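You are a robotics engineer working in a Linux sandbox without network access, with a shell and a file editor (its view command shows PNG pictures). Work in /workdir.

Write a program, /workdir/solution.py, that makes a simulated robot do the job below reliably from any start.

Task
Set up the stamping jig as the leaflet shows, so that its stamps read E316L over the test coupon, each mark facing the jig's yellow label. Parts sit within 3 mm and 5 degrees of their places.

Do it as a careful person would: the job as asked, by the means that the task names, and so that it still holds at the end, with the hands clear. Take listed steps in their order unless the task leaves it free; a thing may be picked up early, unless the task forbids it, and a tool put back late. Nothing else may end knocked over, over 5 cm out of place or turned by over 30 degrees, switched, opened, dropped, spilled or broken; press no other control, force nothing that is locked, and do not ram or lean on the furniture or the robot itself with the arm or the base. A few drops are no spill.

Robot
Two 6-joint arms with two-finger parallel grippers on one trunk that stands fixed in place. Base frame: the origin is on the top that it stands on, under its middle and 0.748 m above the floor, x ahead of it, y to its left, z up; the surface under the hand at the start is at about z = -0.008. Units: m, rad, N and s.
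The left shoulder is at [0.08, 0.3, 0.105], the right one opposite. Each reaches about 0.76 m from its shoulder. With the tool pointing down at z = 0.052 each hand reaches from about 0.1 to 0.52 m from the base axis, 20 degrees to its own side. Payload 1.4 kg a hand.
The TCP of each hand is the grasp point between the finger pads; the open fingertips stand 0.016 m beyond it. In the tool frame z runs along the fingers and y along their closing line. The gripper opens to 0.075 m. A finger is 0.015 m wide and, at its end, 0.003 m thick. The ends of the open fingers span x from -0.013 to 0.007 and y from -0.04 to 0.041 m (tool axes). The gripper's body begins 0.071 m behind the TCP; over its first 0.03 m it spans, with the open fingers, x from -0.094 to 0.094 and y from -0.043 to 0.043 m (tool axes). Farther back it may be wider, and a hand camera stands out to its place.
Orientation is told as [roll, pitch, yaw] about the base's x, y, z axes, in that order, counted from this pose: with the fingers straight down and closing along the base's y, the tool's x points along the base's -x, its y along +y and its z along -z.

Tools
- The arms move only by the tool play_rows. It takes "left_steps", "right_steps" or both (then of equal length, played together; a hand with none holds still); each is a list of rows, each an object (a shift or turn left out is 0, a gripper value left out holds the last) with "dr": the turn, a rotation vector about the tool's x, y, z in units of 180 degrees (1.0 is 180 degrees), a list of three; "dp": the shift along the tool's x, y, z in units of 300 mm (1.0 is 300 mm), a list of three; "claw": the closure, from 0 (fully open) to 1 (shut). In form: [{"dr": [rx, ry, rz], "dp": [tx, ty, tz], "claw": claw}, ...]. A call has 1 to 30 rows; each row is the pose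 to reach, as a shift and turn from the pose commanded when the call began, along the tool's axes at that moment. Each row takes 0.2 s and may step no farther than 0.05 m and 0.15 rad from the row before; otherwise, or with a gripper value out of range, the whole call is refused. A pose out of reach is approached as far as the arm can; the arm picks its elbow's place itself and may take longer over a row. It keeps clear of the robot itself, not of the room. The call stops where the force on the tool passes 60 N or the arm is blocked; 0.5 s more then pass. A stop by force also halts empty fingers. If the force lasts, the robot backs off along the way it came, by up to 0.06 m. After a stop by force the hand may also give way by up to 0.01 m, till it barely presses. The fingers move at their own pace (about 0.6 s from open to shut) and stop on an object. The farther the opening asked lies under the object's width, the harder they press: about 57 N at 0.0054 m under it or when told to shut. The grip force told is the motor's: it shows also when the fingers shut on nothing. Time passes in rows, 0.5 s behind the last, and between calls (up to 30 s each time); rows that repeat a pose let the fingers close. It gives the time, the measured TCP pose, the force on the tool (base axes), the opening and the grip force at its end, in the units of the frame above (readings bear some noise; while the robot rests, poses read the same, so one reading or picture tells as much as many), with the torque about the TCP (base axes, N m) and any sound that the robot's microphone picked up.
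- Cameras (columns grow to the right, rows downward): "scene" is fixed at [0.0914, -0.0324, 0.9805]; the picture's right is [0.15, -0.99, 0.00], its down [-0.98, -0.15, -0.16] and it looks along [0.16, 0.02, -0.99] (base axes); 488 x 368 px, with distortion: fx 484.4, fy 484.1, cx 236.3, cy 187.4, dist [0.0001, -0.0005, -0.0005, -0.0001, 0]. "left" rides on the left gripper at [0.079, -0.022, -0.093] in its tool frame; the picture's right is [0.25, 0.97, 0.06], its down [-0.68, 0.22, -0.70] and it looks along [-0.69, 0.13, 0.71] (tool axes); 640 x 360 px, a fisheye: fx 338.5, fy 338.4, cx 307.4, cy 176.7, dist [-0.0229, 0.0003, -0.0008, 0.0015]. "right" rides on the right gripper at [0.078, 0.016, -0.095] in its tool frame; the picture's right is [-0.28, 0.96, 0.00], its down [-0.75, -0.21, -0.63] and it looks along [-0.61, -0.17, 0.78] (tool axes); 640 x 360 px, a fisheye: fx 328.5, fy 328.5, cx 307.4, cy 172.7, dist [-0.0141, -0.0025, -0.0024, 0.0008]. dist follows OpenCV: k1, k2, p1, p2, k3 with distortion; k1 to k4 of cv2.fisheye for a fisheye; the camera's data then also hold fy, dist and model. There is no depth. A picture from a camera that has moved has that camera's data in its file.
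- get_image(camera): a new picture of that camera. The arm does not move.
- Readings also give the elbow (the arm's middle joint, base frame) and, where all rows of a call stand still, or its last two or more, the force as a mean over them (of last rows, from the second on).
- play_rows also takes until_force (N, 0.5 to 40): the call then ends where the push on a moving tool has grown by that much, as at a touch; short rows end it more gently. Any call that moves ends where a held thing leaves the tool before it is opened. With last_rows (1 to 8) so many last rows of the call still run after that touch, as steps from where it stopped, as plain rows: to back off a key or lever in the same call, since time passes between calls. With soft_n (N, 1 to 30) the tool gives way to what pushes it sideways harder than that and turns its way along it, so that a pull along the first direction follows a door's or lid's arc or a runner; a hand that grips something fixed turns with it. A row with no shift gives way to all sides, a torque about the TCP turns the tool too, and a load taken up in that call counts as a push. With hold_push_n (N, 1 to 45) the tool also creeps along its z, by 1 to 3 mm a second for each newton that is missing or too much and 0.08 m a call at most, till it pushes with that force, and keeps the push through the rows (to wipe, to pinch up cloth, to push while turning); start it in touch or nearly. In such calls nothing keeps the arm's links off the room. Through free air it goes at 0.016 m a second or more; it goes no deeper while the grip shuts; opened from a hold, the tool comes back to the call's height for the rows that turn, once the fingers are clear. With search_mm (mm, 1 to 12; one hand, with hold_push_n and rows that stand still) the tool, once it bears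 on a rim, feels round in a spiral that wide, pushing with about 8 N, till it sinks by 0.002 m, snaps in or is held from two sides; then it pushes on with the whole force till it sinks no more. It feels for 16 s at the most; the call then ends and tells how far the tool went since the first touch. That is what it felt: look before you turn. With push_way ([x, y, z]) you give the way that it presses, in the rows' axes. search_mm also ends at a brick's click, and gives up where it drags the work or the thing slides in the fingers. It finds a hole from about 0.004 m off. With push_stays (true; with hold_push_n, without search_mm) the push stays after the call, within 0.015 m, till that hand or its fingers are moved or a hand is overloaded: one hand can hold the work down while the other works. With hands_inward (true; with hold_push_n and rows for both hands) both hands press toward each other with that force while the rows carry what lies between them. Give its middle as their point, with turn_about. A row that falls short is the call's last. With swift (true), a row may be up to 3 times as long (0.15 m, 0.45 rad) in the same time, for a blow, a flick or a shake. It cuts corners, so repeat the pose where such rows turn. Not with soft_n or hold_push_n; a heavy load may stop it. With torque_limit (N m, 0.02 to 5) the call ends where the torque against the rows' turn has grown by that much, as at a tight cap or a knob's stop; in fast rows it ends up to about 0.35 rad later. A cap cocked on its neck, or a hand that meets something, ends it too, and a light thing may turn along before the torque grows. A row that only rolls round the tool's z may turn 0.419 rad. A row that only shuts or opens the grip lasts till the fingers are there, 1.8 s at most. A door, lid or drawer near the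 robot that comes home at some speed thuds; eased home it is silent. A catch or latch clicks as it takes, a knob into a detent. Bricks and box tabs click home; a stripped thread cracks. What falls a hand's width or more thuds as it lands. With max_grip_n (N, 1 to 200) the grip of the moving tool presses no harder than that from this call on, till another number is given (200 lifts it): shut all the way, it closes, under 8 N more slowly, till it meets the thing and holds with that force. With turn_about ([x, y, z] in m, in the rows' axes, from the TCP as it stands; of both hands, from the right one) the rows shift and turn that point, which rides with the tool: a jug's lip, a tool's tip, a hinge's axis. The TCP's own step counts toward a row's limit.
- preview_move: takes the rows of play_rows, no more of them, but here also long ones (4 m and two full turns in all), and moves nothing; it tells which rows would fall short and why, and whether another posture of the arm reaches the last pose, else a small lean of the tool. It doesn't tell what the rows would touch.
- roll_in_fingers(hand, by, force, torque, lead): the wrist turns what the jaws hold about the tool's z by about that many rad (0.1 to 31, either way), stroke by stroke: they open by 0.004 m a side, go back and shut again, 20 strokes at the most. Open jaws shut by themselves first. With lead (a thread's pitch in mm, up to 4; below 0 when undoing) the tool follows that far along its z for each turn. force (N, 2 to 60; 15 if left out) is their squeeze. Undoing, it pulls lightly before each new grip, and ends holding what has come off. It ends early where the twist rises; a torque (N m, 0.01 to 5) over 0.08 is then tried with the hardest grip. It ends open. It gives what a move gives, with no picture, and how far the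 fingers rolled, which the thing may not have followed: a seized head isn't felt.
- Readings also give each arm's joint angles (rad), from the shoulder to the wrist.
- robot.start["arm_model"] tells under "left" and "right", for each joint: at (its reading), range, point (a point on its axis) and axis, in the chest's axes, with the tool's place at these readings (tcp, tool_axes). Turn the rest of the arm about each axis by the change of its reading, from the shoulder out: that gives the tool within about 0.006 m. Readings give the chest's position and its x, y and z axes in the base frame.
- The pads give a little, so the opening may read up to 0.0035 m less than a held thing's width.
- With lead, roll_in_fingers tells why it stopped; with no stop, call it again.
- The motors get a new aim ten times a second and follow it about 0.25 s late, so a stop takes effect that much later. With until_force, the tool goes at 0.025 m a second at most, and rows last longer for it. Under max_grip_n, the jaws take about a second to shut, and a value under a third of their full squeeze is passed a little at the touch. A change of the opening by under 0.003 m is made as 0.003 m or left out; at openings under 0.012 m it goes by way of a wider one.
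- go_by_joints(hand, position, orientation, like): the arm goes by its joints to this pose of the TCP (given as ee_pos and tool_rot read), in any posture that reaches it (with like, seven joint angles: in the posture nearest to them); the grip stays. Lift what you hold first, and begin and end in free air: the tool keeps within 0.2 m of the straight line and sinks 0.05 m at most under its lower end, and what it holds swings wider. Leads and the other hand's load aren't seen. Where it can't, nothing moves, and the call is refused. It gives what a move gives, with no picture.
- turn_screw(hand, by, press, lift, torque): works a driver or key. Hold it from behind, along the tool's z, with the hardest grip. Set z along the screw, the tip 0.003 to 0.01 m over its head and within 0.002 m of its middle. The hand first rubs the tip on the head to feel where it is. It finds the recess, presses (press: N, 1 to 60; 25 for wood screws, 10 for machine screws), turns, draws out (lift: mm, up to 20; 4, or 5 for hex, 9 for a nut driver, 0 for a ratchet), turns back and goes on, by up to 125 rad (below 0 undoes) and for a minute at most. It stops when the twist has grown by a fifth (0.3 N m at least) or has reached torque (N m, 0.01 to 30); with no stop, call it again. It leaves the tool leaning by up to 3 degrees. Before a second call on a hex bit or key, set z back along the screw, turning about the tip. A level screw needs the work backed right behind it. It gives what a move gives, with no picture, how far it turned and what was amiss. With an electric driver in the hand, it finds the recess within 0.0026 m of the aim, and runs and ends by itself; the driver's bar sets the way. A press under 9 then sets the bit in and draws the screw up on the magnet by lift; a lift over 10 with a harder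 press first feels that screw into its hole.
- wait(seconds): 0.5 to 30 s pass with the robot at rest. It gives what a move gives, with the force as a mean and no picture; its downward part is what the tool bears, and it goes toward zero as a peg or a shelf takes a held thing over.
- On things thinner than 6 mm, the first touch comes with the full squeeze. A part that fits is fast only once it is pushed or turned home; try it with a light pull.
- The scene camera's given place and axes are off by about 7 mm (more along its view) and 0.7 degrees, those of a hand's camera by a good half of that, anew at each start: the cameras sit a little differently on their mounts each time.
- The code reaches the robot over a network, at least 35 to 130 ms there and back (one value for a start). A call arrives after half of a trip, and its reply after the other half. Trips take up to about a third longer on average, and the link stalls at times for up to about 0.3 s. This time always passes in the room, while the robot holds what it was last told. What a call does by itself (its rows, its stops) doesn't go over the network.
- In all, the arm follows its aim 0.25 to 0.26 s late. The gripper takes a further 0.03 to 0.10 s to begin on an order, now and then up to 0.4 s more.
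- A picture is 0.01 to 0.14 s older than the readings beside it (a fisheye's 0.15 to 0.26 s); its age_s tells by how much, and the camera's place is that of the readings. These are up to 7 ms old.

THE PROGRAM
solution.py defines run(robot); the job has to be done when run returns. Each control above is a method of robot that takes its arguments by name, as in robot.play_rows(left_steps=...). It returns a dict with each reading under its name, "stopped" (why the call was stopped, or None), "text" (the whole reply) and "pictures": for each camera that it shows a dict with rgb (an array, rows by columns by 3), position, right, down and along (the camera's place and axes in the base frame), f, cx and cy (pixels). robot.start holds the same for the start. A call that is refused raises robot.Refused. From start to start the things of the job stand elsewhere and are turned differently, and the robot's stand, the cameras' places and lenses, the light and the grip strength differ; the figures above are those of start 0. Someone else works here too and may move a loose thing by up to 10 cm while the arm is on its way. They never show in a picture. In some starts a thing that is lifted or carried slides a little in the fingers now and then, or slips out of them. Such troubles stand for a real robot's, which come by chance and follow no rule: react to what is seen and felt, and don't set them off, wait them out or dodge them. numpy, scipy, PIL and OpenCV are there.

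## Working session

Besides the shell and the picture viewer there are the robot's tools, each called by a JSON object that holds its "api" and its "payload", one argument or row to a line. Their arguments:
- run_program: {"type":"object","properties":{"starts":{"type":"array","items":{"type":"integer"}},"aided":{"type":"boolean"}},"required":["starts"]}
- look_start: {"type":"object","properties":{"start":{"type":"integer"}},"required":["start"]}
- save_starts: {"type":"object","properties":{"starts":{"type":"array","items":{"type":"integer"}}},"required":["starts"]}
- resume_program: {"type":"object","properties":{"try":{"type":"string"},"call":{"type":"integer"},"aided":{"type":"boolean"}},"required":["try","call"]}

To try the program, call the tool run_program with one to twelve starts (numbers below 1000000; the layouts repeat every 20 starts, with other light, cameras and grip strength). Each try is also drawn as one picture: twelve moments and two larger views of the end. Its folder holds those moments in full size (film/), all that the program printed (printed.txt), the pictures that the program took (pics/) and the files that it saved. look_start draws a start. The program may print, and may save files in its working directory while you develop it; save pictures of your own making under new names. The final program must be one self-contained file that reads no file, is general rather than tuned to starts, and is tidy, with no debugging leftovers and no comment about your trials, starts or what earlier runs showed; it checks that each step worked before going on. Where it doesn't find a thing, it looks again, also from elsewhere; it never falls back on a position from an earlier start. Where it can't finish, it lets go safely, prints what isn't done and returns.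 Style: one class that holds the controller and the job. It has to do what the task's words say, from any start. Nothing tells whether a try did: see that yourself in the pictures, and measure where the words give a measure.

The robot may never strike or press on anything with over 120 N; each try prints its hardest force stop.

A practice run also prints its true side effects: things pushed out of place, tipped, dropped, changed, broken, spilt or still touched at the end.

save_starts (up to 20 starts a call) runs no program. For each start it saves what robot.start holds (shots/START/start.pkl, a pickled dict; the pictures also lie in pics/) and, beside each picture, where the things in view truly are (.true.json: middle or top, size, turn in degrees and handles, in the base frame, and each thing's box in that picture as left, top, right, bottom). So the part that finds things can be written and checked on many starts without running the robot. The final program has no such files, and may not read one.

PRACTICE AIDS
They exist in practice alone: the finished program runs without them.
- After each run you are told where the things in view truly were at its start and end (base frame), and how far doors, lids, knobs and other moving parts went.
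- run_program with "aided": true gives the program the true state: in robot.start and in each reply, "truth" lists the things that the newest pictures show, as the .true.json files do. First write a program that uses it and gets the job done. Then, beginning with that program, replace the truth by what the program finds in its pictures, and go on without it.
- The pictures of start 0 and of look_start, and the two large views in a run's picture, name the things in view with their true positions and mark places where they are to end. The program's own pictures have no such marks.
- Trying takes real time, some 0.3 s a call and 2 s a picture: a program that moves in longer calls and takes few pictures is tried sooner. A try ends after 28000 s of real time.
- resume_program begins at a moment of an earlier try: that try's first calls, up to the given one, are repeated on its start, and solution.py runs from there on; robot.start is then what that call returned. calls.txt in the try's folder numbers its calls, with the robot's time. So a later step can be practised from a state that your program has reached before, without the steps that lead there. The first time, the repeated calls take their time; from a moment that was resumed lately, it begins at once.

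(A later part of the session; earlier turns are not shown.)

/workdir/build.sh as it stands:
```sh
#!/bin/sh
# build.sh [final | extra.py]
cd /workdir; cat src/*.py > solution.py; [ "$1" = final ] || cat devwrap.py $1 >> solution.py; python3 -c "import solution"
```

```bash
cd /workdir && sed -n 1,520p src/g_job.py
```

```text
# ---------------------------------------------------------------- the job

DOWN = frame(axes=np.diag([-1.0, 1.0, -1.0]))   # the tool with its fingers straight down
PAD, FINGERTIP = np.array([0.0, 0.0, 8.0]), np.array([0.0, 0.0, 16.0])
HAND_TIPS = np.vstack([FINGERTIP, hand_corners(0)[0]])   # one of them is the hand's lowest point
CEILING = 145.0   # above the table; nothing in front of the leaflet is as high
AJAR = 34.0       # the fingers' opening when a stamp goes from hand to hand
FOUND = 0.25      # the least score that is believed of a thing found anew,
TRACKED = 0.2     # and of one that is seen where it was expected
PATIENCE = 2400   # seconds,
MOST_STEPS = 90   # and steps, after which the job is given up
# Where to aim, along the tool's x and y, when a part did not go in at the tries before.
PROBES = [(0, 0), (0, 0), (0.8, 0), (-0.8, 0), (0, 0.7), (0, -0.7), (1.6, 0), (-1.6, 0)]


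def make_thing(name, form, size, spot=None, socket=None, goal=None):
    """A thing lies loose at a pose, sits in a socket at a seat, or is held by an arm."""
    return Record(name=name, form=form, size=np.array(size), spot=spot, goal=goal, found=False,
                  pose=None, socket=socket, seat=socket and socket.seat, arm=None, held=None,
                  moves=0, evidence=np.zeros((len(MARKS), 4)), mark=None)


def make_socket(name, holder, place, rim):
    return Record(name=name, holder=holder, seat=level(place), depth=rim - place[2])


def head_cover(grasp):
    """How much a grasp across a stamp keeps the other hand from its head."""
    return abs(grasp[2, 3] - 30) / 10 - 4 * grasp[2, 2]


def require(condition, trouble):
    """Gives up the current step unless the condition holds."""
    if not condition:
        raise RuntimeError(trouble)


class StampingJigJob:
    """Controls both arms and does the job, looking before and after every step."""

    def __init__(self, robot):
        self.robot = robot
        self.arms = [make_arm(robot.start, hand) for hand in HANDS]
        self.table, self.scale, self.clock = 0.0, 1.0, 0.0
        self.steps = 0
        self.sightings = []   # for calibration
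        self.mishaps = []     # poses of the tool at which a step did not work
        self.jig = make_thing("jig", JIG, (160, 80, PAD_TOP), spot_jig)
        self.block = make_thing("stamp block", BLOCK, (190, 130, BLOCK_TOP), spot_block)
        self.coupon = make_thing("test coupon", COUPON, COUPON_SIZE, spot_coupon,
                                 goal=make_socket("pocket", self.jig, (0, 0, JIG_TOP), PAD_TOP))
        self.bar = make_thing("guide bar", BAR, BAR_SIZE, spot_bar,
                              goal=make_socket("pins", self.jig, (0, 0, PAD_TOP), PIN_TOP))
        self.slots = [make_socket(f"slot {n}", self.block, (*place, SLOT_FLOOR), BLOCK_TOP)
                      for n, place in enumerate(SLOTS)]
        self.holes = [make_socket(f"hole {n}", self.bar, (*place, 0), BAR_SIZE[2])
                      for n, place in enumerate(HOLES)]
        self.stamps = [make_thing(f"stamp from {slot.name}", STAMP, STAMP_SIZE, socket=slot)
                       for slot in self.slots]
        self.things = [self.jig, self.block, self.coupon, self.bar] + self.stamps
        self.read(robot.start)

    # ------------------------------------------------------------ where things are

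    def tool(self, arm):
        return true_tool(arm, arm.angles - arm.slack)

    def pose(self, thing):
        if thing.arm:
            return self.tool(thing.arm) @ thing.held
        if thing.socket:
            return self.pose(thing.socket.holder) @ sized(thing.seat, self.scale)
        return thing.pose

    def pose_in(self, holder, thing):
        if thing is holder:
            return np.eye(4)
        return self.pose_in(holder, thing.socket.holder) @ sized(thing.seat, self.scale)

    def seat_pose(self, socket, quarter=0):
        seat = socket.seat @ level((0, 0, 0), quarter * QUARTER)
        return self.pose(socket.holder) @ sized(seat, self.scale)

    def top_of(self, thing):
        return apply(self.pose(thing), UP * thing.size * self.scale)

    def root(self, thing):
        return self.root(thing.socket.holder) if thing.socket else thing

    def family(self, root):
        return [thing for thing in self.things if self.root(thing) is root]

    def others(self, things):
        names = [thing.name for thing in things]
        return [thing for thing in self.things
                if thing.name not in names and self.root(thing).found]

    def surroundings(self, things, origin=np.eye(4)):
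        """All other things as one shape, in the frame with this pose."""
        return joined([placed(thing.form, inv(origin) @ self.pose(thing), self.scale)
                       for thing in self.others(things)] + [shape([], [])])

    def lose(self, part, how):
        """Notes that a part has to be looked for, and gives up the current step."""
        part.pose, part.socket, part.found = self.pose(part), None, False
        part.evidence[:] = 0
        if part.arm:
            self.unload(part.arm)
        raise RuntimeError(f"the {part.name} {how}")

    def free_sockets(self, part):
        if part.form is not STAMP:
            return [part.goal]
        taken = [stamp.socket.name for stamp in self.stamps if stamp.socket and stamp is not part]
        return [socket for socket in self.slots + self.holes
                if socket.name not in taken and self.root(socket.holder).found]

    # ------------------------------------------------------------ moving

    def read(self, reply):
        """Takes in the readings; gives up the current step if a held part is gone."""
        self.clock = reply["clock"]
        for arm in self.arms:
            angles = np.array(reply[f"{arm.hand}_joint angles"])[JOINTS]
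            arm.slack = np.clip(arm.slack + angles - arm.angles, -BACKLASH, BACKLASH)
            arm.angles, arm.opening = angles, reply[f"{arm.hand}_opening"] * 1000
        for arm in self.arms:
            if arm.load and (arm.opening < 5 or "left the tool" in (reply["stopped"] or "")):
                self.lose(arm.load, "has slipped out of the fingers")

    def play(self, arm, aims, claw=None, **options):
        """Plays joint aims as rows; False if they were not played to their end."""
        for first in range(0, len(aims), 30):
            batch = np.clip(aims[first:first + 30], *(arm.limits + [0.005, -0.005]).T)
            steps = untwist(inv(read_tool(arm, arm.aim)) @ read_tool(arm, batch))
            rows = [{"dp": (step[:3] / 300).tolist(), "dr": (step[3:] / math.pi).tolist(),
                     **({} if claw is None else {"claw": claw})} for step in steps]
            reply = self.robot.play_rows(**{f"{arm.hand}_steps": rows}, **options)
            arm.aim, angles = batch[-1], np.array(reply[f"{arm.hand}_joint angles"])[JOINTS]
            stopped = (reply["stopped"] or "as far as the arm can" in reply["text"]
                       or abs(angles - arm.aim).max() > 0.25)
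            if stopped:
                arm.aim, arm.aim_known = angles, False
            self.read(reply)
            if stopped:
                return False
        return True

    def renew_aim(self, arm):
        """Rows count from the last command; after a stop, this makes that command known again."""
        tool = read_tool(arm, arm.aim)
        orientation = Rotation.from_matrix((tool @ DOWN)[:3, :3]).as_euler("xyz")
        with contextlib.suppress(self.robot.Refused):
            self.read(self.robot.go_by_joints(
                hand=arm.hand, position=(tool[:3, 3] / 1000).tolist(),
                orientation=orientation.tolist(), like=np.insert(arm.aim, 2, 0).tolist()))
            arm.aim_known = True

    def follow(self, arm, path, pace=0.09, **options):
        """Goes through joint readings, aiming ahead of them by friction and droop."""
        aims, last = [arm.aim], arm.angles
        for goal in path:
            arm.lead = np.clip(arm.lead + 2 * (goal - last), -arm.friction, arm.friction)
            aim, last = goal + arm.lead + arm.droop, goal
            count = math.ceil(abs(aim - aims[-1]) @ [1, 1, 1, 1, 1, 0.7] / pace + 1e-6)
            aims.extend(np.linspace(aims[-1], aim, count + 1)[1:])
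        return self.play(arm, aims[1:] + aims[-1:], **options)

    def arrive(self, arm, path, pace=0.09):
        """Follows a path through free air, and learns the droop from where the arm stops."""
        arrived = self.follow(arm, path, pace)
        if arrived:
            arm.droop = np.clip(arm.droop + 0.4 * (path[-1] - arm.angles), -0.03, 0.03)
        return arrived

    def line(self, arm, start, end):
        """Joint readings along a straight way of the tool."""
        step = untwist(inv(start) @ end)
        shares = np.linspace(0, 1, math.ceil(norm(step[:3]) / 6 + 1.01))[1:]
        return [angles_for(arm, start @ twist(step * share)) for share in shares]

    def glide(self, arm, tool):
        require(self.arrive(arm, self.line(arm, self.tool(arm), tool), pace=0.05),
                f"the {arm.hand} arm was stopped")

    def grip(self, arm, opening, force=200):
        self.play(arm, [arm.aim] * 2, claw=1 - min(opening / WIDE_OPEN, 1), max_grip_n=force)

    def lowest(self, arm, tool):
        points = list(HAND_TIPS)
        if arm.load:
            points.extend(apply(arm.load.held, outline(arm.load.form) * self.scale))
        return apply(tool, points)[:, 2].min()

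    def climb(self, arm, angles, height):
        """The way up by this height: straight, or from the shoulder where the wrist can't."""
        path, count = [angles], math.ceil(height / 12)
        for _ in range(count):
            tool = true_tool(arm, path[-1])
            higher = angles_for(arm, lifted(tool, height / count))
            if leeway(arm, higher) < 0.04:
                reach = max(norm((tool[:3, 3] - arm.points[0])[:2]) - 20, 100)
                higher = path[-1] - np.eye(6)[1] * height / count / reach
            path.append(higher)
        return path

    def way_up(self, arm, angles):
        missing = self.table + CEILING - self.lowest(arm, true_tool(arm, angles))
        return self.climb(arm, angles, missing)

    def travel(self, arm, tool):
        """Up, across above everything, and down to a pose."""
        arm.parked = False
        if not arm.aim_known:
            self.follow(arm, self.way_up(arm, arm.angles))
            self.renew_aim(arm)
        up, down = self.way_up(arm, arm.angles), self.way_up(arm, angles_for(arm, tool))
        across = [self.way_up(arm, angles)[-1] for angles in np.linspace(up[-1], down[-1], 7)[1:-1]]
        return self.arrive(arm, up + across + down[-1:] * 2 + down[::-1])

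    def reach(self, arm, tool):
        require(self.travel(arm, tool), f"the {arm.hand} arm was stopped")

    def park(self, arm):
        if not arm.parked:
            side = np.sign(arm.points[0, 1])
            place = np.r_[arm.points[0, :2] + [160, 105 * side], self.table + CEILING + 20]
            arm.parked = self.travel(arm, level(place, 0.55 * side) @ DOWN @ about(PAD, (0, -0.2, 0)))

    def freedom(self, arm, tool):
        """The joints' leeway at a pose; none if the camera nears the mast or the upper arm."""
        angles, camera = angles_for(arm, tool), (tool @ arm.mount)[:3, 3]
        upper_arm = apply(link_moves(arm.screws, angles - SQUARE_POSTURE)[1],
                          np.linspace(arm.points[1], arm.points[2], 9))
        clear = norm(camera[:2]) > 85 and norm(upper_arm - camera).min() > 80
        return leeway(arm, angles) if clear else -1.0

    def keeps_back(self, tool):
        """Whether the hand stays out of the space behind the work, where the leaflet leans."""
        ahead, _, height = apply(tool, HAND_TIPS).T
        return (ahead < 370 + 0.5 * (height - self.table)).all()

    def settle(self, arm, goal, carried, tolerance):
        """Nudges as few joints as will do till a frame that the tool carries is at the goal.

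        The joints stick and then jump, so each one that moves adds an error of its own.
        """
        def error(change):
            tool = true_tool(arm, arm.angles - arm.slack + change)
            return untwist(inv(goal) @ tool @ carried) / (tolerance * np.repeat([1, DEG], 3))

        urge = np.zeros(6)
        for allowed in np.linspace(1, 1.8, 20):
            miss = error(0)
            if abs(miss).max() < allowed:
                return True
            slopes = (error(np.eye(6) * 1e-4) - miss).T / 1e-4
            options = []
            for used in itertools.product((0, 1), repeat=6):
                moves = np.linalg.lstsq(slopes * used, -miss, rcond=None)[0] * used
                scatter = slopes * np.maximum(SCATTER, 0.003 - abs(moves)) * used
                options.append((norm(miss + slopes @ moves) ** 2 + (scatter ** 2).sum(), moves))
            moves = min(options[1:], key=lambda option: option[0])[1]
            moves /= max(1, abs(moves).sum() / 0.05)
            ways, before = np.sign(moves), arm.angles
            wanted = before + moves + ways * BACKLASH - abs(ways) * arm.slack
            arm.lead, urge = ways * arm.friction, np.where(urge * ways > 0, urge, 0)
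            aim = wanted + arm.lead + arm.droop + urge
            rows = np.linspace(arm.aim, aim, 2 + int(abs(aim - arm.aim).sum() / 0.12))[1:]
            require(self.play(arm, [*rows, aim]), f"the {arm.hand} arm was stopped")
            urge = np.where(abs(arm.angles - before) < 0.0011, urge + 0.002 * ways, 0)
            short = np.clip(wanted - arm.angles, -0.004, 0.004)
            arm.droop = arm.droop + 0.15 * short
            arm.friction = np.clip(arm.friction + 0.08 * short * ways, FRICTION / 2, FRICTION * 2)
        return False

    # ------------------------------------------------------------ looking

    def take_picture(self, camera):
        return self.robot.get_image(camera=camera)["pictures"][camera]

    def take_view(self, arm):
        view = make_view(self.take_picture(arm.hand), self.tool(arm) @ arm.mount)
        view.hand, view.screens = arm.hand, hand_solids(arm.opening, 1.5)[1:] @ arm.mount
        return view

    def look_pose(self, arm, point, yaw):
        """A pose above everything from which the point shows under the fingers, beside a load."""
        eye = arm.mount[:3, 3]
        ray = FINGERTIP + [12, math.copysign(30, eye[1]) if arm.load else 0, 0] - eye
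        outward = np.cross(point - arm.points[0], UP)
        options = itertools.product(range(-180, 180, 15), range(-28, 45, 4))
        for swing, lean in sorted(options, key=lambda o: abs(o[0]) + max(2 * o[1], -4 * o[1])):
            axes = turn(outward / norm(outward) * lean * DEG) @ turn(UP * (yaw + swing * DEG))
            tool = frame(point, axes) @ DOWN @ frame(-eye)
            missing = self.table + CEILING - self.lowest(arm, tool)
            tool = tool @ frame(ray * missing / (tool[2, :3] @ ray))
            if self.keeps_back(tool) and self.freedom(arm, tool) > 0.05:
                return tool
        return None

    def look_at(self, arm, point, yaw):
        """Moves so that the camera sees the point, and gives the view; None if it can't."""
        tool = self.look_pose(arm, point, yaw)
        for other in self.arms:
            if other is not arm:
                self.park(other)
        if tool is None or not self.travel(arm, tool):
            return None
        if not arm.load and arm.opening < WIDE_OPEN - 5:
            self.grip(arm, WIDE_OPEN)
        return self.take_view(arm)

    def look_around(self, arm, point, swings=(-70, 0, 70)):
        """Views of a point from several sides, one after the other."""
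        bearing = math.atan2(point[1] - arm.points[0, 1], point[0] - arm.points[0, 0])
        return filter(None, (self.look_at(arm, point, bearing + swing * DEG) for swing in swings))

    def nearest_arm(self, point):
        return min(self.arms, key=lambda arm: (not arm.load, norm(point - arm.points[0])))

    # ------------------------------------------------------------ measuring

    def measure_mount(self, arm, picture):
        told = inv(read_tool(arm, arm.angles)) @ told_camera(picture)
        fit = fit_mount(picture, arm.opening, told)
        arm.mount = inv(fit.seen) if fit else told
        return fit and fit.score > 0.4

    def screens(self, view, things):
        """The solids that may hide these things, in the camera's frame."""
        return np.concatenate([view.screens, self.surroundings(things, view.camera).solids])

    def fit(self, view, things, pose, prior, least=TRACKED, **search):
        """Fits the things as one shape, with the first of them near this pose."""
        form = joined([placed(thing.form, self.pose_in(things[0], thing), self.scale)
                       for thing in things])
        fit = match(view, form, pose, prior, self.screens(view, things), **search)
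        return fit if fit and fit.score > least else None

    def has_colours(self, view, thing, fit):
        """False if the view shows that the thing's warm and grey points are not so."""
        screens = self.screens(view, [thing])
        seen = [colours_at(view, apply(fit.seen, points * self.scale), screens) + 10
                for points in (thing.form.warms, thing.form.greys)]
        if min(map(len, seen)) < 5:
            return True
        warm, grey = (np.median(rgb[:, 0] / rgb[:, 2]) for rgb in seen)
        return warm > 1.1 * grey

    def guesses(self, view, thing):
        """Poses of a loose thing that its colours suggest."""
        foot = self.table + (12 if thing.goal else 0)
        poses = [guess.pose for guess in thing.spot(view, foot, self.scale)]
        if thing is self.jig or thing.pose is None:
            return poses
        return [pose if pose[:, 0] @ thing.pose[:, 0] > 0 else pose @ HALF_TURN for pose in poses]

    def recognise(self, view, thing, within=math.inf):
        """The best fit of a loose thing in the view, within this distance of where it was."""
        def widely(pose):
            eye = apply(inv(pose), view.camera[:3, 3])
            variants = [np.r_[eye * nearer, 0, pitch * DEG, yaw * DEG]
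                        for nearer in (-0.1, -0.05, 0, 0.05, 0.1) for yaw in (-8, -4, 0, 4, 8)
                        for pitch in ((-14, -7, 0, 7, 14) if thing.goal else (0,))]
            prior = spread(18, (3, 8 if thing.goal else 3, 8))
            return self.fit(view, family, pose, prior, reach=WIDEST_REACH, variants=variants)

        family, poses = self.family(thing), self.guesses(view, thing)
        if thing.pose is not None:
            poses = [pose for pose in [thing.pose] + poses if is_near(pose, thing.pose, within, 181)]
        fits = [widely(pose) for pose in poses]
        if any(fits):
            twins = [best_of(fits).pose @ sized(twin, self.scale) for twin in thing.form.twins]
            fits += [self.fit(view, family, pose, spread(4, 2)) for pose in twins]
        return best_of(fit for fit in fits
                       if fit and fit.score > FOUND and self.has_colours(view, thing, fit))

    def see_loose(self, view, thing, widely):
        """Measures a loose thing; gives up the current step if it has been moved."""
        expected = thing.pose if thing.goal else level(thing.pose[:3, 3], yaw_of(thing.pose))
        tilt = 1.5 if thing.goal else 0.5
        variants = [np.r_[0, 0, z, 0, 0, yaw * DEG] for z in (-4, 0, 4) for yaw in (-2, 0, 2)]
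        fit = self.fit(view, self.family(thing), expected, spread((5, 5, 3), (tilt, tilt, 2)),
                       reach=20, variants=variants)
        if fit and not self.has_colours(view, thing, fit):
            fit = None
        if widely or not fit:
            elsewhere = self.recognise(view, thing, within=140)
            if elsewhere and (not fit or elsewhere.score > fit.score + 0.05):
                fit = elsewhere
        thing.found = bool(fit) and is_near(expected, fit.pose, 15, 12)
        thing.pose = fit.pose if fit else expected
        require(thing.found, f"the {thing.name} is not where it was")

    def see_seated(self, view, part, maybe_high=False):
        """Measures how a part sits in its socket: right down, or maybe caught higher up."""
        if part.socket.holder is self.block:
            place, angle = (0.9, 0.9, 6 if maybe_high else 0.7), (2, 2, 4)
        elif part.form is STAMP:
            place, angle = (0.4, 0.4, 6 if maybe_high else 0.7), (0.7, 0.7, 1.5)
        elif maybe_high:
            place, angle = (1.5, 1, 5), (5 if part.form is COUPON else 1, 4, 1)
        else:
            place, angle = (0.4, 0.4, 0.3), (0.2, 0.2, 0.3)
        nominal = self.seat_pose(part.socket)
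        fit = self.fit(view, [part], nominal, spread(place, angle), reach=16 if maybe_high else 8,
                       variants=[untwist(inv(nominal) @ self.pose(part))])
        if fit:
            part.seat = sized(inv(self.pose(part.socket.holder)) @ fit.pose, 1 / self.scale)
        return fit

    def see(self, view, thing, widely=False):
        """Measures a thing, and first what it sits in, near where it is expected."""
        require(view, f"the {thing.name} can't be looked at")
        if thing.socket:
            self.see(view, thing.socket.holder, widely)
            self.see_seated(view, thing, maybe_high=not self.sits(thing))
        elif thing.form is STAMP:
            thing.pose = self.fit_fallen([view], thing, thing.pose, (2, 1)).pose
        else:
            self.see_loose(view, thing, widely)

    def see_load(self, view, arm, swing=12):
        """Measures how the held part lies in the fingers; it may have slid, or swung so far."""
        part, tool = arm.load, inv(arm.load.held)
        pose, pad, axes = self.pose(part), apply(tool, PAD), tool[:3, :3]
        slides = [untwist(tool @ frame((x, 0, z)) @ about(PAD, (0, angle * DEG, 0)) @ part.held)
                  for x in (-4, 0, 4) for z in (-4, 0, 4, 8) for angle in range(-swing, swing + 1, 4)]
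        firm = self.fit(view, [part], pose, spread((1.0, 0.4, 1.0), (0.5, 0.7, 0.5), pad, axes),
                        reach=6)
        slid = self.fit(view, [part], pose, spread((4, 0.5, 5), (0.7, swing / 2, 0.7), pad, axes),
                        reach=6, variants=slides, tries=5)
        fit = slid if slid and (not firm or slid.score > firm.score + 0.06) else firm
        if fit:
            part.held = arm.mount @ fit.seen
        return fit

    def read_stamp(self, view, stamp):
        """Adds what the stamp's top shows to the evidence of its mark; False if it is hidden."""
        fit = self.see_seated(view, stamp)
        if not fit:
            return False
        rim = apply(fit.seen, np.array(square(0, 0, STAMP_SIZE[2], 5))[:, 0] * self.scale)
        if len(colours_at(view, rim, self.screens(view, [stamp]))) < len(rim):
            return False
        area = cv2.contourArea(project(view.picture, rim).astype(np.float32))
        stamp.evidence += area * read_mark(view, fit.seen, self.scale)
        return True

    # ------------------------------------------------------------ finding

    def scene_guesses(self, thing):
        """Places that the scene camera suggests, now and as things stood at first."""
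        for arm in self.arms:
            self.park(arm)
        pictures = self.take_picture("scene"), self.robot.start["pictures"]["scene"]
        guesses = [self.guesses(make_view(picture, told_camera(picture)), thing)
                   for picture in pictures]
        poses = itertools.chain(*itertools.zip_longest(*guesses))
        return [pose[:2, 3] for pose in poses if pose is not None and pose[0, 3] < 520]

    def places_to_look(self, thing):
        """Where the thing was last, then what the scene camera suggests, then all the bench."""
        hints = [hint.pose[:2, 3] for hint in [thing] + [self.bar] * (thing is self.coupon)
                 if hint.pose is not None]
        yield from hints
        if thing.spot:
            yield from self.scene_guesses(thing)
        yield from sorted(grid((190, 330), (0, 150, 300, -150, -300)),
                          key=lambda place: sum(norm(hint - place) for hint in hints))

    def locate(self, thing):
        """Looks for a loose thing in one place after the other."""
        find = self.find_stamp if thing.form is STAMP else self.find_at
        visited = []
        for place in self.places_to_look(thing):
            place = np.r_[place, self.table + 25]
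            if all(norm(place - other) > 50 for other in visited):
                visited.append(place)
                thing.found = find(self.nearest_arm(place), place, thing)
                if thing.found:
                    return
        self.jig.found = self.block.found = False   # it may have gone along with one of them
        raise RuntimeError(f"the {thing.name} was not found")

    def find_at(self, arm, place, thing):
        """Looks for a thing around a place, and believes it when two views agree."""
        poses = []
        for swing in (0, 40, -40):
            view = next(self.look_around(arm, place, [swing]), None)
            fit = view and self.recognise(view, thing)
            if fit:
                thing.pose = fit.pose
                if any(is_near(pose, fit.pose, 15 if self.sightings else 30, 12) for pose in poses):
                    return True
                place = self.top_of(thing)
                poses.append(fit.pose)
            elif swing and not poses:
                break
        return False

    def fit_fallen(self, views, stamp, pose, deviations):
        """Fits a loose stamp to one view after the other; the second round gives the merit."""
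        middle = UP * stamp.size * self.scale / 2
        prior, scores = spread(*deviations, middle), []
        for view in views * 2:
            fit = self.fit(view, [stamp], pose, prior, reach=8)
            scores.append(fit.score if fit else 0.1)
            if fit:
                pose = fit.pose
                prior = inv(inv(prior + fit.firmness) + inv(spread(1.2, (0.7, 0.7, 0.2), middle)))
        return Record(pose=pose, merit=np.mean(scores[len(views):]))

    def caught_poses(self, views, screens, socket):
        """The poses of a stamp in a socket, upright or jammed, that best match the views' edges."""
        form = placed(STAMP, scale=self.scale)

        def caught(lean):
            depth = min(socket.depth, 180 / max(*np.abs(lean), 1))
```

```bash
cd /workdir && sed -n 521,1040p src/g_job.py
```

```text
            return self.seat_pose(socket) @ sized(
                frame(UP * socket.depth, turn(np.r_[lean, 0] * DEG)) @ frame(-UP * depth), self.scale)

        def votes(pose):
            return sum(score for view, solids in zip(views, screens) for score, _ in
                       likely_shifts(view, form, inv(view.camera) @ pose, solids, 4)[:1])

        leans = range(-45, 46, 5) if socket.holder is self.block else (-25, -15, 0, 15, 25)
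        return [caught((0, 0))] + sorted(map(caught, grid(leans, leans)), key=votes)[-2:]

    def recognise_stamp(self, views, stamp, place):
        """The stamp's likeliest pose near a place: in a free socket, lying or leaning."""
        screens = [self.screens(view, [stamp]) for view in views]
        paint = list(MARKS.values())[stamp.mark][0]
        starts = [(0.6, pose, (2, (3, 3, 4))) for socket in self.free_sockets(stamp)
                  if norm(self.seat_pose(socket)[:2, 3] - place[:2]) < 80
                  for pose in self.caught_poses(views, screens, socket)]
        for guess in spot_stamp(views, screens, paint, np.r_[place[:2], self.table], self.scale):
            rolls, play = ((0, 30, -30), 6) if abs(guess.pose[2, 2]) > 0.25 else ((0,), 1)
            starts += [(guess.score, guess.pose @ level((0, 0, 0), roll * DEG), (3, (6, 6, play)))
                       for roll in rolls]
        fits = [Record(colours=colours, **vars(self.fit_fallen(views, stamp, pose, deviations)))
                for colours, pose, deviations in starts]
        return max(fits, key=lambda fit: (fit.merit - 0.12) * fit.colours)

    def find_stamp(self, arm, place, stamp):
        """Looks for a fallen stamp around a place, and believes it when seen from close by."""
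        for _ in range(3):
            views = list(self.look_around(arm, place))
            fit = len(views) > 1 and self.recognise_stamp(views, stamp, place)
            if not fit or fit.merit * fit.colours < 0.07:
                break
            middle = apply(fit.pose, UP * stamp.size * self.scale / 2)
            if norm((middle - place)[:2]) < 45:
                if fit.merit < TRACKED or fit.colours < 0.4:
                    break
                stamp.pose = fit.pose
                for socket in self.free_sockets(stamp):
                    offset = inv(self.seat_pose(socket)) @ fit.pose
                    if norm(offset[:3, 3]) < 7 and offset[2, 2] > 0.98:
                        stamp.socket, stamp.seat = socket, socket.seat
                return True
            place = middle
        return False

    def survey(self, arm, thing, swings=(-70, 0, 70)):
        """Looks at the jig or the block from several sides, which calibrates the arm."""
        for view in self.look_around(arm, self.top_of(thing), swings):
            fit = self.recognise(view, thing)
            if not fit:
                continue
            thing.moves += not is_near(thing.pose, fit.pose, 30, 14)
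            seen = sized(fit.seen, 1 / self.scale)
            self.sightings.append(Record(key=(thing.name, thing.moves), arm=arm, pose=fit.pose,
                                         angles=arm.angles - arm.slack, seen=seen,
                                         firmness=fit.firmness))
            self.table, self.scale = calibrate(self.arms, self.sightings, self.table, self.scale)
            view.camera = self.tool(arm) @ arm.mount
            thing.pose = view.camera @ sized(seen, self.scale)
            for stamp in self.family(thing)[1:]:
                self.read_stamp(view, stamp)

    def identify_stamps(self):
        """Names the stamps by their marks, of which each occurs once; False if in doubt."""
        scores = np.array([stamp.evidence.max(1) for stamp in self.stamps])
        marks = linear_sum_assignment(-scores)[1]
        signs = [list(MARKS)[mark] for mark in marks]
        if any(sign in TEXT and row[mark] <= max(0, 0.9 * row.max())
               for sign, mark, row in zip(signs, marks, scores)):
            return False
        for stamp, mark, sign in zip(self.stamps, marks, signs):
            stamp.name, stamp.mark = f"stamp {sign}", mark
            stamp.goal = self.holes[TEXT.index(sign)] if sign in TEXT else None
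        return True

    # ------------------------------------------------------------ planning

    def grasps(self, part):
        """Poses of the tool in the part's frame."""
        quarters = range(4) if part.form is STAMP else (0, 2)
        ahead = 16 if part.form is COUPON else 0   # off the middle, so the camera sees both ends
        for quarter, tilt in itertools.product(quarters, np.arange(-25, 26, 5) * DEG):
            height = max(part.size[2] * self.scale - 9, 9.5 + 6 * abs(math.sin(tilt)))
            yield (level(UP * height, quarter * QUARTER) @ DOWN
                   @ frame((ahead, 0, 0), turn([0, tilt, 0])) @ frame(-PAD))

    def cross_grasps(self):
        """Poses of the tool across a stamp, in the stamp's frame."""
        tilts = np.outer((-1, 1), (60, 75, 90, 105, 120)).ravel() * DEG
        for quarter, height, tilt in itertools.product(range(4), range(12, 69, 14), tilts):
            yield (level(UP * height * self.scale, quarter * QUARTER) @ DOWN
                   @ frame(axes=turn([0, tilt, 0]))
                   @ frame(-PAD - UP * (3 + 6 * abs(math.cos(tilt)))))

    def goal_quarters(self, part):
        """The quarter turns in which the part is right; none for a stamp that is unread."""
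        if part.form is not STAMP:
            return [0, 2]
        return [-part.evidence[part.mark].argmax() % 4] if part.evidence.any() else []

    def touches(self, points, tool, opening, margin):
        faces = hand_solids(opening, margin) @ inv(tool)
        return (faces[..., :3] @ points.T < -faces[..., 3:]).all(1).any()

    def free_opening(self, part, tool, points):
        """The widest useful opening at which the fingers are clear of other things."""
        width = part.size[1] * self.scale
        return width + next((extra for extra in (26, 12)
                             if not self.touches(points, tool, width + extra, 2)), 4)

    def obstacles(self, part):
        return outline(self.surroundings([part]))

    def strain(self, arm, part, grasp, pose, points, short=0.0):
        """How awkward it is to hold the part at this pose and to lift it out; inf if it can't be.

        The fingers may meet a neighbour when they are less than short above the pose.
        """
        tool, width = pose @ grasp, part.size[1] * self.scale
        lean = norm(tool[:3, 2] + UP)
        if lean > 0.9 or apply(tool, HAND_TIPS[1:])[:, 2].min() < self.table + 10:
            return math.inf
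        room = min(self.freedom(arm, lifted(tool, height)) for height in (0, 34))
        mishaps = sum(is_near(tool, mishap, 15, 12) for mishap in self.mishaps)
        if (room < 0.05 or mishaps > 1 or self.touches(points, tool, width, -2.5)
                or self.touches(points, lifted(tool, short), width, 0.8)):
            return math.inf
        foot = corners(-part.size / 2, part.size / 2)[::2] * [self.scale, self.scale, 0]
        pixels = project(arm.lens, apply(inv(grasp @ arm.mount), foot))
        return ((lean / 0.3) ** 2 + 0.15 / room + self.touches(points, tool, width, 1)
                + 6 / (self.free_opening(part, tool, points) - width)
                + (not in_picture(arm.lens, pixels, 15).all()) + 1.5 * mishaps)

    def holds(self, part, grasps, points):
        """The ways to take the part where it is."""
        holds = [Record(cost=self.strain(arm, part, grasp, self.pose(part), points),
                        arm=arm, grasp=grasp, socket=None) for grasp in grasps for arm in self.arms]
        return [hold for hold in holds if hold.cost < math.inf]

    def rests(self, part):
        """The free sockets and quarter turns in which a stamp can be left standing."""
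        return [Record(cost=2 * (socket.holder is self.bar), socket=socket, quarter=quarter)
                for socket in self.free_sockets(part) for quarter in range(4) if part.form is STAMP]

    def cheapest(self, part, holds, stops, points):
        """A list of the best move with one of the holds to one of the stops, if there is one."""
        moves = [Record(cost=hold.cost + stop.cost + self.strain(
            hold.arm, part, hold.grasp, self.seat_pose(stop.socket, stop.quarter), points, short=8),
            arm=hold.arm, grasp=hold.grasp, socket=stop.socket, quarter=stop.quarter)
            for hold in holds for stop in stops]
        return sorted((move for move in moves if move.cost < math.inf), key=lambda m: m.cost)[:1]

    def moves_to(self, part, stops, points):
        """For each arm and grasp, the best move to one of the stops."""
        return [move for arm in self.arms for grasp in self.grasps(part) for move in
                self.cheapest(part, [Record(cost=0, arm=arm, grasp=grasp)], stops, points)]

    def plan(self, part, to_rest=False):
        """The next move of a part toward its goal; of an unread stamp, to any rest.

        A stamp that no grasp takes to its goal goes there by way of rests.
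        """
        points, quarters = self.obstacles(part), self.goal_quarters(part)
        if part.arm:
            holds = [Record(cost=0, arm=part.arm, grasp=inv(part.held))]
        else:
            holds = self.holds(part, self.grasps(part), points)
        if to_rest or not quarters or not holds:
            return next(iter(self.cheapest(part, holds, self.rests(part), points)), None)
        stops = [Record(cost=0, socket=socket, quarter=quarter) for quarter in quarters
                 for socket in self.free_sockets(part) if socket is part.goal]
        for _ in range(3):
            for move in self.cheapest(part, holds, stops, points):
                return move
            onward = self.moves_to(part, stops, points)
            stops = [move for rest in self.rests(part)
                     for move in self.cheapest(part, onward, [rest], points)]
        return None

    def plan_rescue(self, part):
        """The best hold across a fallen stamp; None for any other part."""
        if part.form is not STAMP or part.arm or part.socket:
            return None
        holds = self.holds(part, self.cross_grasps(), self.obstacles(part))
        return min(holds, key=lambda hold: hold.cost + head_cover(hold.grasp), default=None)

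    def meetings(self, giver, taker, grasp, cost):
        """The places at which the other hand can take a held stamp with this grasp."""
        held = inv(giver.load.held)
        parts = apply(held, hand_corners(AJAR))
        points = np.linspace(parts[:, :, None], parts[:, None], 7).reshape(-1, 3)
        down, across = (held + grasp)[:3, 2], (held - grasp)[:3, 2] * taker.points[0, 1]
        if norm(down) < 0.7 or self.touches(points, grasp, AJAR, 8):
            return
        down, across = down / norm(down), across / norm(across)
        pair = frame(axes=[np.cross(down, across), across, -down]) @ frame(-40 * UP)
        sight = (grasp @ taker.mount)[:3, 3] - 40 * UP
        cost += 8 * max(0, 0.6 - norm(sight[:2]) / norm(sight))   # end-on, depth is hard to tell
        for ahead, lean, yaw in itertools.product((280, 350), (0, 25), range(-45, 46, 15)):
            pose = (level((ahead, 0, self.table + CEILING + 80), yaw * DEG)
                    @ frame(axes=turn([0, -lean * DEG, 0])) @ pair)
            room = min(self.freedom(arm, pose @ tool @ frame(-back * UP))
                       for arm, tool in ((giver, held), (taker, grasp)) for back in (0, 70))
            if room > 0.15 and self.keeps_back(pose @ held) and self.keeps_back(pose @ grasp):
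                yield Record(merit=-cost - 0.5 / room, pose=pose, grasp=grasp)

    def plan_meeting(self, giver, taker):
        """How the other hand takes a stamp: by its head if it can then set it down, else across."""
        stamp = giver.load
        moves = self.moves_to(stamp, self.rests(stamp), self.obstacles(stamp))
        return (best_of(meeting for move in moves if move.arm is taker
                        for meeting in self.meetings(giver, taker, move.grasp, move.cost / 2))
                or best_of(meeting for grasp in self.cross_grasps()
                           for meeting in self.meetings(giver, taker, grasp, head_cover(grasp))))

    def turn_in_row(self, part):
        """Lowest for the part to see to next; stamps go in so that none hides the next hole."""
        if part.arm or not self.root(part).found:
            return -math.inf if part.arm else -200
        move = self.plan(part) or self.plan_rescue(part)
        if not move or move.socket is not part.goal:
            return -100 if move else math.inf
        tool = level((0, 0, 0), move.quarter * QUARTER) @ move.grasp
        return tool[0, 0] * part.goal.seat[0, 3]

    # ------------------------------------------------------------ handling

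    def has_width(self, arm, part):
        return abs(arm.opening + 1 - part.size[1] * self.scale) < 3

    def load(self, arm, part, pose, grasp):
        """Notes that the fingers have shut on a part, which centres it between them."""
        off = untwist(inv(self.tool(arm)) @ pose @ grasp) * [1, 0, 1, 0, 1, 0]
        arm.load, part.arm, part.held, part.found = part, arm, twist(off) @ inv(grasp), True

    def unload(self, arm):
        arm.load.arm = arm.load = None
        arm.droop = np.zeros(6)

    def let_go(self, arm):
        opening = self.free_opening(arm.load, self.tool(arm), self.obstacles(arm.load))
        self.unload(arm)
        self.grip(arm, max(opening, arm.opening + 4))
        self.follow(arm, self.climb(arm, arm.angles, 35), pace=0.05)
        self.grip(arm, WIDE_OPEN)

    def pick(self, part, arm, grasp):
        def tool(height=0.0):
            return lifted(self.pose(part) @ grasp, height)

        self.see(self.look_at(arm, self.top_of(part), yaw_of(tool() @ DOWN)), part, widely=True)
        self.grip(arm, self.free_opening(part, tool(), self.obstacles(part)))
        self.reach(arm, tool(30))
        self.see(self.take_view(arm), part, widely=True)
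        self.settle(arm, tool(25), np.eye(4), (2, 1.5, 4, 1.5, 2, 1.5))
        self.glide(arm, tool(1))
        self.see(self.take_view(arm), part)
        self.settle(arm, tool(), np.eye(4), (1.5, 0.8, 1.2, 0.8, 1.5, 1.2))
        require(is_near(self.tool(arm), tool(), 6, 8), f"the fingers did not get to the {part.name}")
        opening = arm.opening
        axis = self.pose(part)[:3, 2]
        way = (axis if axis[2] > 0.8 else UP) * (part.socket.depth + 12 if part.socket else 25)
        self.grip(arm, 0)
        if not self.has_width(arm, part):
            self.grip(arm, opening)
            self.lose(part, "was missed")
        part.pose, part.socket = self.pose(part), None
        self.load(arm, part, part.pose, grasp)
        self.glide(arm, frame(way) @ self.tool(arm))
        self.see_load(self.take_view(arm), arm)

    def hand_over(self, giver):
        """Passes a stamp that is held askew to the other hand, if possible by its head."""
        stamp, taker = giver.load, next(arm for arm in self.arms if arm is not giver)
        stamp.evidence[:] = 0   # it is to be stood somewhere and taken anew
        meeting = self.plan_meeting(giver, taker)
        if not meeting:
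            self.put_back(giver)
            raise RuntimeError(f"the other hand can't take the {stamp.name}")
        self.park(taker)
        self.grip(taker, AJAR)
        self.reach(giver, meeting.pose @ inv(stamp.held))
        self.reach(taker, self.pose(stamp) @ meeting.grasp @ frame(-70 * UP))
        try:
            self.take_over(giver, taker, meeting.grasp)
        finally:
            empty = giver if taker.load else taker
            self.glide(empty, self.tool(empty) @ frame(-60 * UP))
            self.park(empty)
        self.see_load(self.take_view(taker), taker)

    def take_over(self, giver, taker, grasp):
        stamp = giver.load
        pose = self.pose(stamp)
        for back, unsure in ((50, 9), (22, 2.5), (0, 1.5)):
            self.glide(taker, pose @ grasp @ frame(-back * UP))
            view = self.take_view(taker)
            other_hand = hand_solids(giver.opening, 1.5) @ stamp.held @ inv(pose) @ view.camera
            view.screens = np.concatenate([view.screens, other_hand])
            fit = self.fit(view, [stamp], pose, spread(unsure, unsure / 4, grasp[:3, 3]),
                           reach=int(4 * unsure), tries=6,
                           variants=[np.r_[step, 0, 0, 0] * unsure
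                                     for step in itertools.product((-1, 0, 1), repeat=3)])
            require(fit or not back, f"the {stamp.name} does not show in the other hand")
            pose = fit.pose if fit else pose
            if back == 22 and grasp[2, 2] < -0.8 and is_blank(view, fit.seen, self.scale):
                stamp.held = stamp.held @ sized(END_OVER_END, self.scale)
                raise RuntimeError(f"the {stamp.name} is held the other way round")
        self.settle(taker, pose @ grasp, np.eye(4), (1.5, 0.8, 1.5, 1.2, 2, 1.5))
        self.grip(taker, 0)
        if not self.has_width(taker, stamp):
            self.grip(taker, AJAR)
            raise RuntimeError(f"the fingers did not close on the {stamp.name}")
        self.unload(giver)
        self.load(taker, stamp, pose, grasp)
        self.grip(giver, AJAR)

    def lower(self, arm, height):
        """Down by this height; at first by the shoulder alone, which keeps the tool over its spot."""
        tool = self.tool(arm)
        reach = norm((tool[:3, 3] - arm.points[0])[:2]) - 20
        dips = [arm.angles + np.eye(6)[1] * dip / reach for dip in (2, 4, 6, 6)]
        arm.lead = np.zeros(6)
        line = self.line(arm, lifted(tool, -6), lifted(tool, -height))
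        self.follow(arm, dips + [angles + arm.slack for angles in line], pace=0.035)

    def insert(self, part, socket):
        """Lines the held part up over the socket and lowers it, until it goes in."""
        arm, rim = part.arm, socket.depth * self.scale
        tolerance = np.array([0.45, 0.45, 1.2] + ([1.2, 1.2, 1.5] if part.form is STAMP
                                                  else [1.3, 0.7, 0.3]))

        def measure(widely=False):
            view = self.take_view(arm)
            self.see(view, socket.holder, widely)
            self.see_load(view, arm)

        def above(aside, height):
            shift = self.tool(arm)[:3, :2] @ aside * [1, 1, 0]
            return frame(shift) @ self.seat_pose(socket) @ frame(UP * (rim + height))

        def is_down():
            return (inv(self.seat_pose(socket)) @ self.pose(part))[2, 3] < max(0.4 * rim, rim - 7)

        for aside in PROBES:
            self.glide(arm, above(aside, 4) @ inv(part.held))
            for _ in range(4):
                self.settle(arm, above(aside, 3), part.held, tolerance)
                measure()
                miss = untwist(inv(above(aside, 3)) @ self.pose(part)) / np.repeat([1, DEG], 3)
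                if (abs(miss) < 1.5 * tolerance).all():
                    break
            self.lower(arm, rim + 4)
            if is_down():
                self.see_load(self.take_view(arm), arm)
                if is_down():
                    return True
            self.glide(arm, lifted(self.tool(arm), (above(aside, 12) - self.pose(part))[2, 3]))
            measure(widely=True)
        return False

    def put(self, part, socket, quarter):
        arm = part.arm
        part.held = part.held @ level((0, 0, 0), -quarter * QUARTER)
        part.pose = part.pose @ level((0, 0, 0), -quarter * QUARTER)
        part.evidence = np.roll(part.evidence, quarter, 1)

        def mouth(height=0.0):
            return self.seat_pose(socket) @ frame(UP * (socket.depth * self.scale + height))

        def measure(view):
            self.see(view, socket.holder, widely=True)
            require(self.see_load(view, arm) or self.see_load(view, arm, swing=60),
                    f"the {part.name} does not show in the fingers")

        measure(self.look_at(arm, mouth()[:3, 3], yaw_of(mouth() @ inv(part.held) @ DOWN)))
        gaps = [(self.seat_pose(socket) - self.pose(stamp))[:3, 3]
                for stamp in self.others([part]) if stamp.form is STAMP]
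        aside = sum((0.5 * gap for gap in gaps if norm(gap) < 30), np.zeros(3))
        self.reach(arm, frame(aside) @ mouth(14) @ inv(part.held))
        measure(self.take_view(arm))
        require(self.insert(part, socket), f"the {part.name} did not go in")
        self.let_go(arm)
        part.socket, part.seat = socket, socket.seat
        self.check_seat(arm, part)

    def check_seat(self, arm, part):
        """Makes sure that a part sits right down in its socket."""
        for view in itertools.chain([self.take_view(arm)], self.look_around(arm, self.top_of(part))):
            self.see(view, part.socket.holder)
            if self.see_seated(view, part, maybe_high=True) and self.sits(part):
                return
        if self.sits(part):   # no view showed it at all
            self.lose(part, "does not show in its place")
        raise RuntimeError(f"the {part.name} does not sit in its place")

    def sits(self, part):
        slack = 20 if part.socket.holder is self.block else 5
        return is_near(part.socket.seat, part.seat, 3, slack)

    def put_back(self, arm):
        """Stands a held stamp in a free socket; puts anything else down where it was taken."""
        part = arm.load
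        move = self.plan(part, to_rest=True)
        if move:
            with contextlib.suppress(RuntimeError):
                self.put(part, move.socket, move.quarter)
        if arm.load:
            self.travel(arm, lifted(part.pose @ inv(part.held), 20))
            self.lower(arm, 20)
            self.let_go(arm)
            part.found = False

    # ------------------------------------------------------------ the steps

    def is_in_place(self, part):
        return part.socket is part.goal and self.sits(part) and 0 in self.goal_quarters(part)

    def prepare(self):
        """Finds the jig and the stamps, and calibrates cameras and arms on the way."""
        for arm in self.arms:
            measured = self.measure_mount(arm, arm.lens)
            self.park(arm)
            if not measured:
                self.measure_mount(arm, self.take_picture(arm.hand))
        left, right = self.arms
        self.locate(self.jig)
        self.survey(left, self.jig, (-70, -20, 30, 80))
        self.survey(right, self.jig)
        for swings in ((-70, 0, 70), (-35, 35), (-100, 100)):
            self.locate(self.block)
            self.survey(right, self.block, swings)
            if self.identify_stamps():
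                return
        raise RuntimeError("the stamps could not be read")

    def inspect(self, stamps):
        """Looks at standing stamps from several sides and reads which way their marks face."""
        point = np.mean([self.top_of(stamp) for stamp in stamps], 0)
        read = set()
        for view in self.look_around(self.nearest_arm(point), point):
            self.see(view, stamps[0].socket.holder)
            read.update(stamp.name for stamp in stamps if self.read_stamp(view, stamp))
        for stamp in stamps:
            if stamp.name not in read:
                self.lose(stamp, "does not show in its place")

    def advance(self, part):
        """Does the next thing that brings a part nearer to its place."""
        needed = self.jig, self.root(self.bar), self.block, self.root(part)
        if missing := [thing for thing in needed if not thing.found]:
            self.locate(missing[0])
        elif part.socket and not self.goal_quarters(part):
            self.inspect([part])
        elif move := self.plan(part) or self.plan_rescue(part):
            pose = self.seat_pose(move.socket, move.quarter) if part.arm else self.pose(part)
            self.mishaps.append(pose @ move.grasp)
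            if part.arm:
                self.put(part, move.socket, move.quarter)
            else:
                self.pick(part, move.arm, move.grasp)
            self.mishaps.pop()
        elif part.arm and part.form is not STAMP:
            self.put_back(part.arm)
        elif self.mishaps:
            self.mishaps.clear()
        elif part.arm:
            self.hand_over(part.arm)
        else:
            self.lose(self.root(part), "lies where no hand can work")

    def attempt(self, step, *arguments):
        """Tries a step, as long as there is hope; False if it was given up."""
        self.steps += 1
        require(self.steps < MOST_STEPS and self.clock < PATIENCE, "too many tries went wrong")
        try:
            step(*arguments)
        except (RuntimeError, self.robot.Refused) as trouble:
            print(f"Trying again: {trouble}.")
            return False
        return True

    def set_parts(self, parts):
        """Brings the parts to their places, starting over on each step that goes wrong."""
        while waiting := [part for part in parts if not self.is_in_place(part)]:
            self.attempt(self.advance, min(waiting, key=self.turn_in_row))

    def finish(self):
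        """Puts down whatever is still held, clears the hands and tells what is not done."""
        for arm in sorted(self.arms, key=lambda arm: not arm.load):
            for step in [self.put_back] * bool(arm.load) + [self.park]:
                with contextlib.suppress(RuntimeError, self.robot.Refused):
                    step(arm)
        for part in self.things:
            if part.goal and not self.is_in_place(part):
                print(f"Not done: the {part.name} is not in its place.")

    def run(self):
        try:
            self.prepare()
            stamps = [stamp for stamp in self.stamps if stamp.goal]
            for parts in ([self.coupon], [self.bar], stamps):
                self.set_parts(parts)
            while not self.attempt(self.inspect, stamps):
                self.set_parts(stamps)
        except (RuntimeError, self.robot.Refused) as trouble:
            print(f"The jig is not set up: {trouble}.")
        self.finish()


def run(robot):
    StampingJigJob(robot).run()
```

```bash
cd /workdir && cat t15.py && cat tplan.py && cat t16.py && cat lg.sh ed.py && ./build.sh && time python3 t15.py 5
```

```text
from tplan import *
for s in map(int,sys.argv[1:]):
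    j=setup(s); P=tp(truth(s)['leaflet'])
    if P[0,1]<0: P=P@HALF_TURN
    hc=hand_corners(38); pts=np.linspace(hc[:,:,None],hc[:,None],4).reshape(-1,3)
    def gap(T):
        if T is None: return -999
        q=apply(inv(P)@T,pts); return int(np.max([(-96+.51*q[:,2]-q[:,1])*.89,abs(q[:,0])-210,q[:,2]-265],0).min())
    def around(arm,p,sw):
        b=math.atan2(p[1]-arm.points[0,1],p[0]-arm.points[0,0]); return [gap(j.look_pose(arm,p,b+x*DEG)) for x in sw]
    L,R=j.arms; look=around(L,j.top_of(j.jig),(-70,-20,30,80))+around(R,j.top_of(j.jig),(-70,0,70))+around(R,j.top_of(j.block),(-70,0,70))+around(L,j.top_of(j.bar),(-40,0,40)); gr=[]
    for parts in ([j.coupon],[j.bar],[x for x in j.stamps if x.goal]):
        for _ in range(14):
            w=[p for p in parts if not j.is_in_place(p)]
            if not w: break
            p=min(w,key=j.turn_in_row); m=j.plan(p); T=j.pose(p)@m.grasp
            gr+=[gap(T),gap(j.seat_pose(m.socket,m.quarter)@m.grasp)]; look.append(gap(j.look_pose(m.arm,j.top_of(p),yaw_of(T@DOWN))))
            p.socket,p.seat=m.socket,m.socket.seat; p.evidence=np.roll(p.evidence,m.quarter,1)
    j=setup(s); worst=min(gap(j.pose(st)@h.grasp) for st in j.stamps for h in j.holds(st,j.grasps(st),j.obstacles(st)) if h.cost<3)
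    print(s,'look',look,'grasp',min(gr),'any',worst,end=' | ')
from lib import *
COL=dict(zip('red blue yellow green white orange pink purple'.split(),range(8)))
def setup(s):
    st=load_start(s); T=truth(s); st.setdefault('stopped',None); j=StampingJigJob(Record(start=st))
    for a in j.arms: a.mount=inv(read_tool(a,a.angles))@told_camera(a.lens)
    j.scale=T['test coupon']['size'][0]/.110
    for th,n in((j.jig,'stamping jig base'),(j.block,'stamp block'),(j.coupon,'test coupon'),(j.bar,'guide bar')): th.pose=tp(T[n]); th.found=True
    j.table=j.jig.pose[2,3]; rng=np.random.default_rng(s)
    for stp,m in zip(j.stamps,rng.permutation(8)): stp.evidence[m,rng.integers(4)]=1
    j.identify_stamps(); return j
if __name__=='__main__':
  for s in map(int,sys.argv[1:]):
    try: j=setup(s)
    except KeyError as e: print(s,'no truth',e); continue
    out=[]; t=time.time()
    for parts in ([j.coupon],[j.bar],[x for x in j.stamps if x.goal]):
        for _ in range(14):
            w=[p for p in parts if not j.is_in_place(p)]
            if not w: break
            p=min(w,key=j.turn_in_row); m=j.plan(p)
            if not m: out.append('FAIL '+p.name); break
            side=(level((0,0,0),m.quarter*QUARTER)@m.grasp)[0,0]; hid=''
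            if m.socket.holder is j.bar:
                i=int(m.socket.name[-1])+int(np.sign(side)); hid='*' if abs(side)>.5 and any(x.socket and x.socket.name==f'hole {i}' for x in j.stamps) else ''
            out.append(f"{p.name[-1]}{m.arm.hand[0]}{'' if m.socket is p.goal else '>'+m.socket.name[0]+m.socket.name[-1]}:{m.cost:.0f}{hid}")
            p.socket,p.seat=m.socket,m.socket.seat; p.evidence=np.roll(p.evidence,m.quarter,1)
    print(s,*out,round(time.time()-t))
from t10 import *
from multiprocessing import Pool
def recs(run,calls=None):
    S=pickle.load(open(run+'/states.pkl','rb')); P=pic_files(run)
    for l in open(run+'/log.txt'):
        w=l.replace('[',' ').replace(']',' ').split()
        if len(w)>1 and w[1]=='RECOGNISED' and (not calls or int(w[0]) in calls):
            ns=[n for n in S if n<=int(w[0])][-3:]; yield run,w[3],ns,[S[n] for n in ns],[P[n] for n in ns],np.array(w[4:7],float)
def one(a):
    run,k,ns,S,P=a[:5]
    j,views,st=job_for(S,P,k); c=np.array(S[-1]['truth'][COL[k]+' stamp']['centre'])*1000
    t0=time.process_time(); place=a[5] if a[5:] else np.r_[st.pose[:2,3],j.table]; g=j.recognise_stamp(views,st,place)
    return f"{run[5:]} {ns[-1]} {k} d{norm((c-place)[:2]):.0f}: {g.colours:.2f} {g.merit:.2f} {(apply(g.pose,UP*40*j.scale)-c).round()} {np.degrees(np.arcsin(g.pose[2,1:3])).round()} {time.process_time()-t0:.0f}s"
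if __name__=='__main__':
    for l in Pool(2).imap(one,list(cases())+list(recs('runs/015_start2',(108,115,136,143,159,165,253,259)))+list(recs('runs/015_start5'))): print(l)
#!/bin/sh
# lg.sh run from to [pattern]
awk -v a=$2 -v b=$3 '$1>=a && $1<=b' /workdir/runs/$1/log.txt | grep "${4:-.}" | sed 's/  */ /g; s/\[ /[/g; s/ \]/]/g; s/-0\. /0 /g; s/0\. /0 /g; s/test //; s/guide //; s/stamp //' | cut -c1-150
def sub(f,*pairs):
    p=f if f.startswith('/') else '/workdir/src/'+f; s=open(p).read()
    for a,b in zip(pairs[::2],pairs[1::2]):
        assert s.count(a)==1,(f,a,s.count(a)); s=s.replace(a,b)
    open(p,'w').write(s)
def method(f,name,new):
    """replace a def (any indent) by new text"""
    import re
    p='/workdir/src/'+f; s=open(p).read()
    m=re.search(r'^( *)def '+name+r'\(',s,re.M); ind=m.group(1)
    e=re.compile(r'\n\n+(?= {0,%d}\S)|\n+\Z'%len(ind)).search(s,m.end())
    open(p,'w').write(s[:m.start()]+new.strip('\n')+s[e.start():])
5 look [214, 274, 271, 275, 303, 285, 222, 176, 206, 204, 177, 196, 175, -999, 177, 222, 161, 227, 246, 216] grasp 79 any 89 | 
real	0m2.346s
user	0m2.492s
sys	0m0.037s
```

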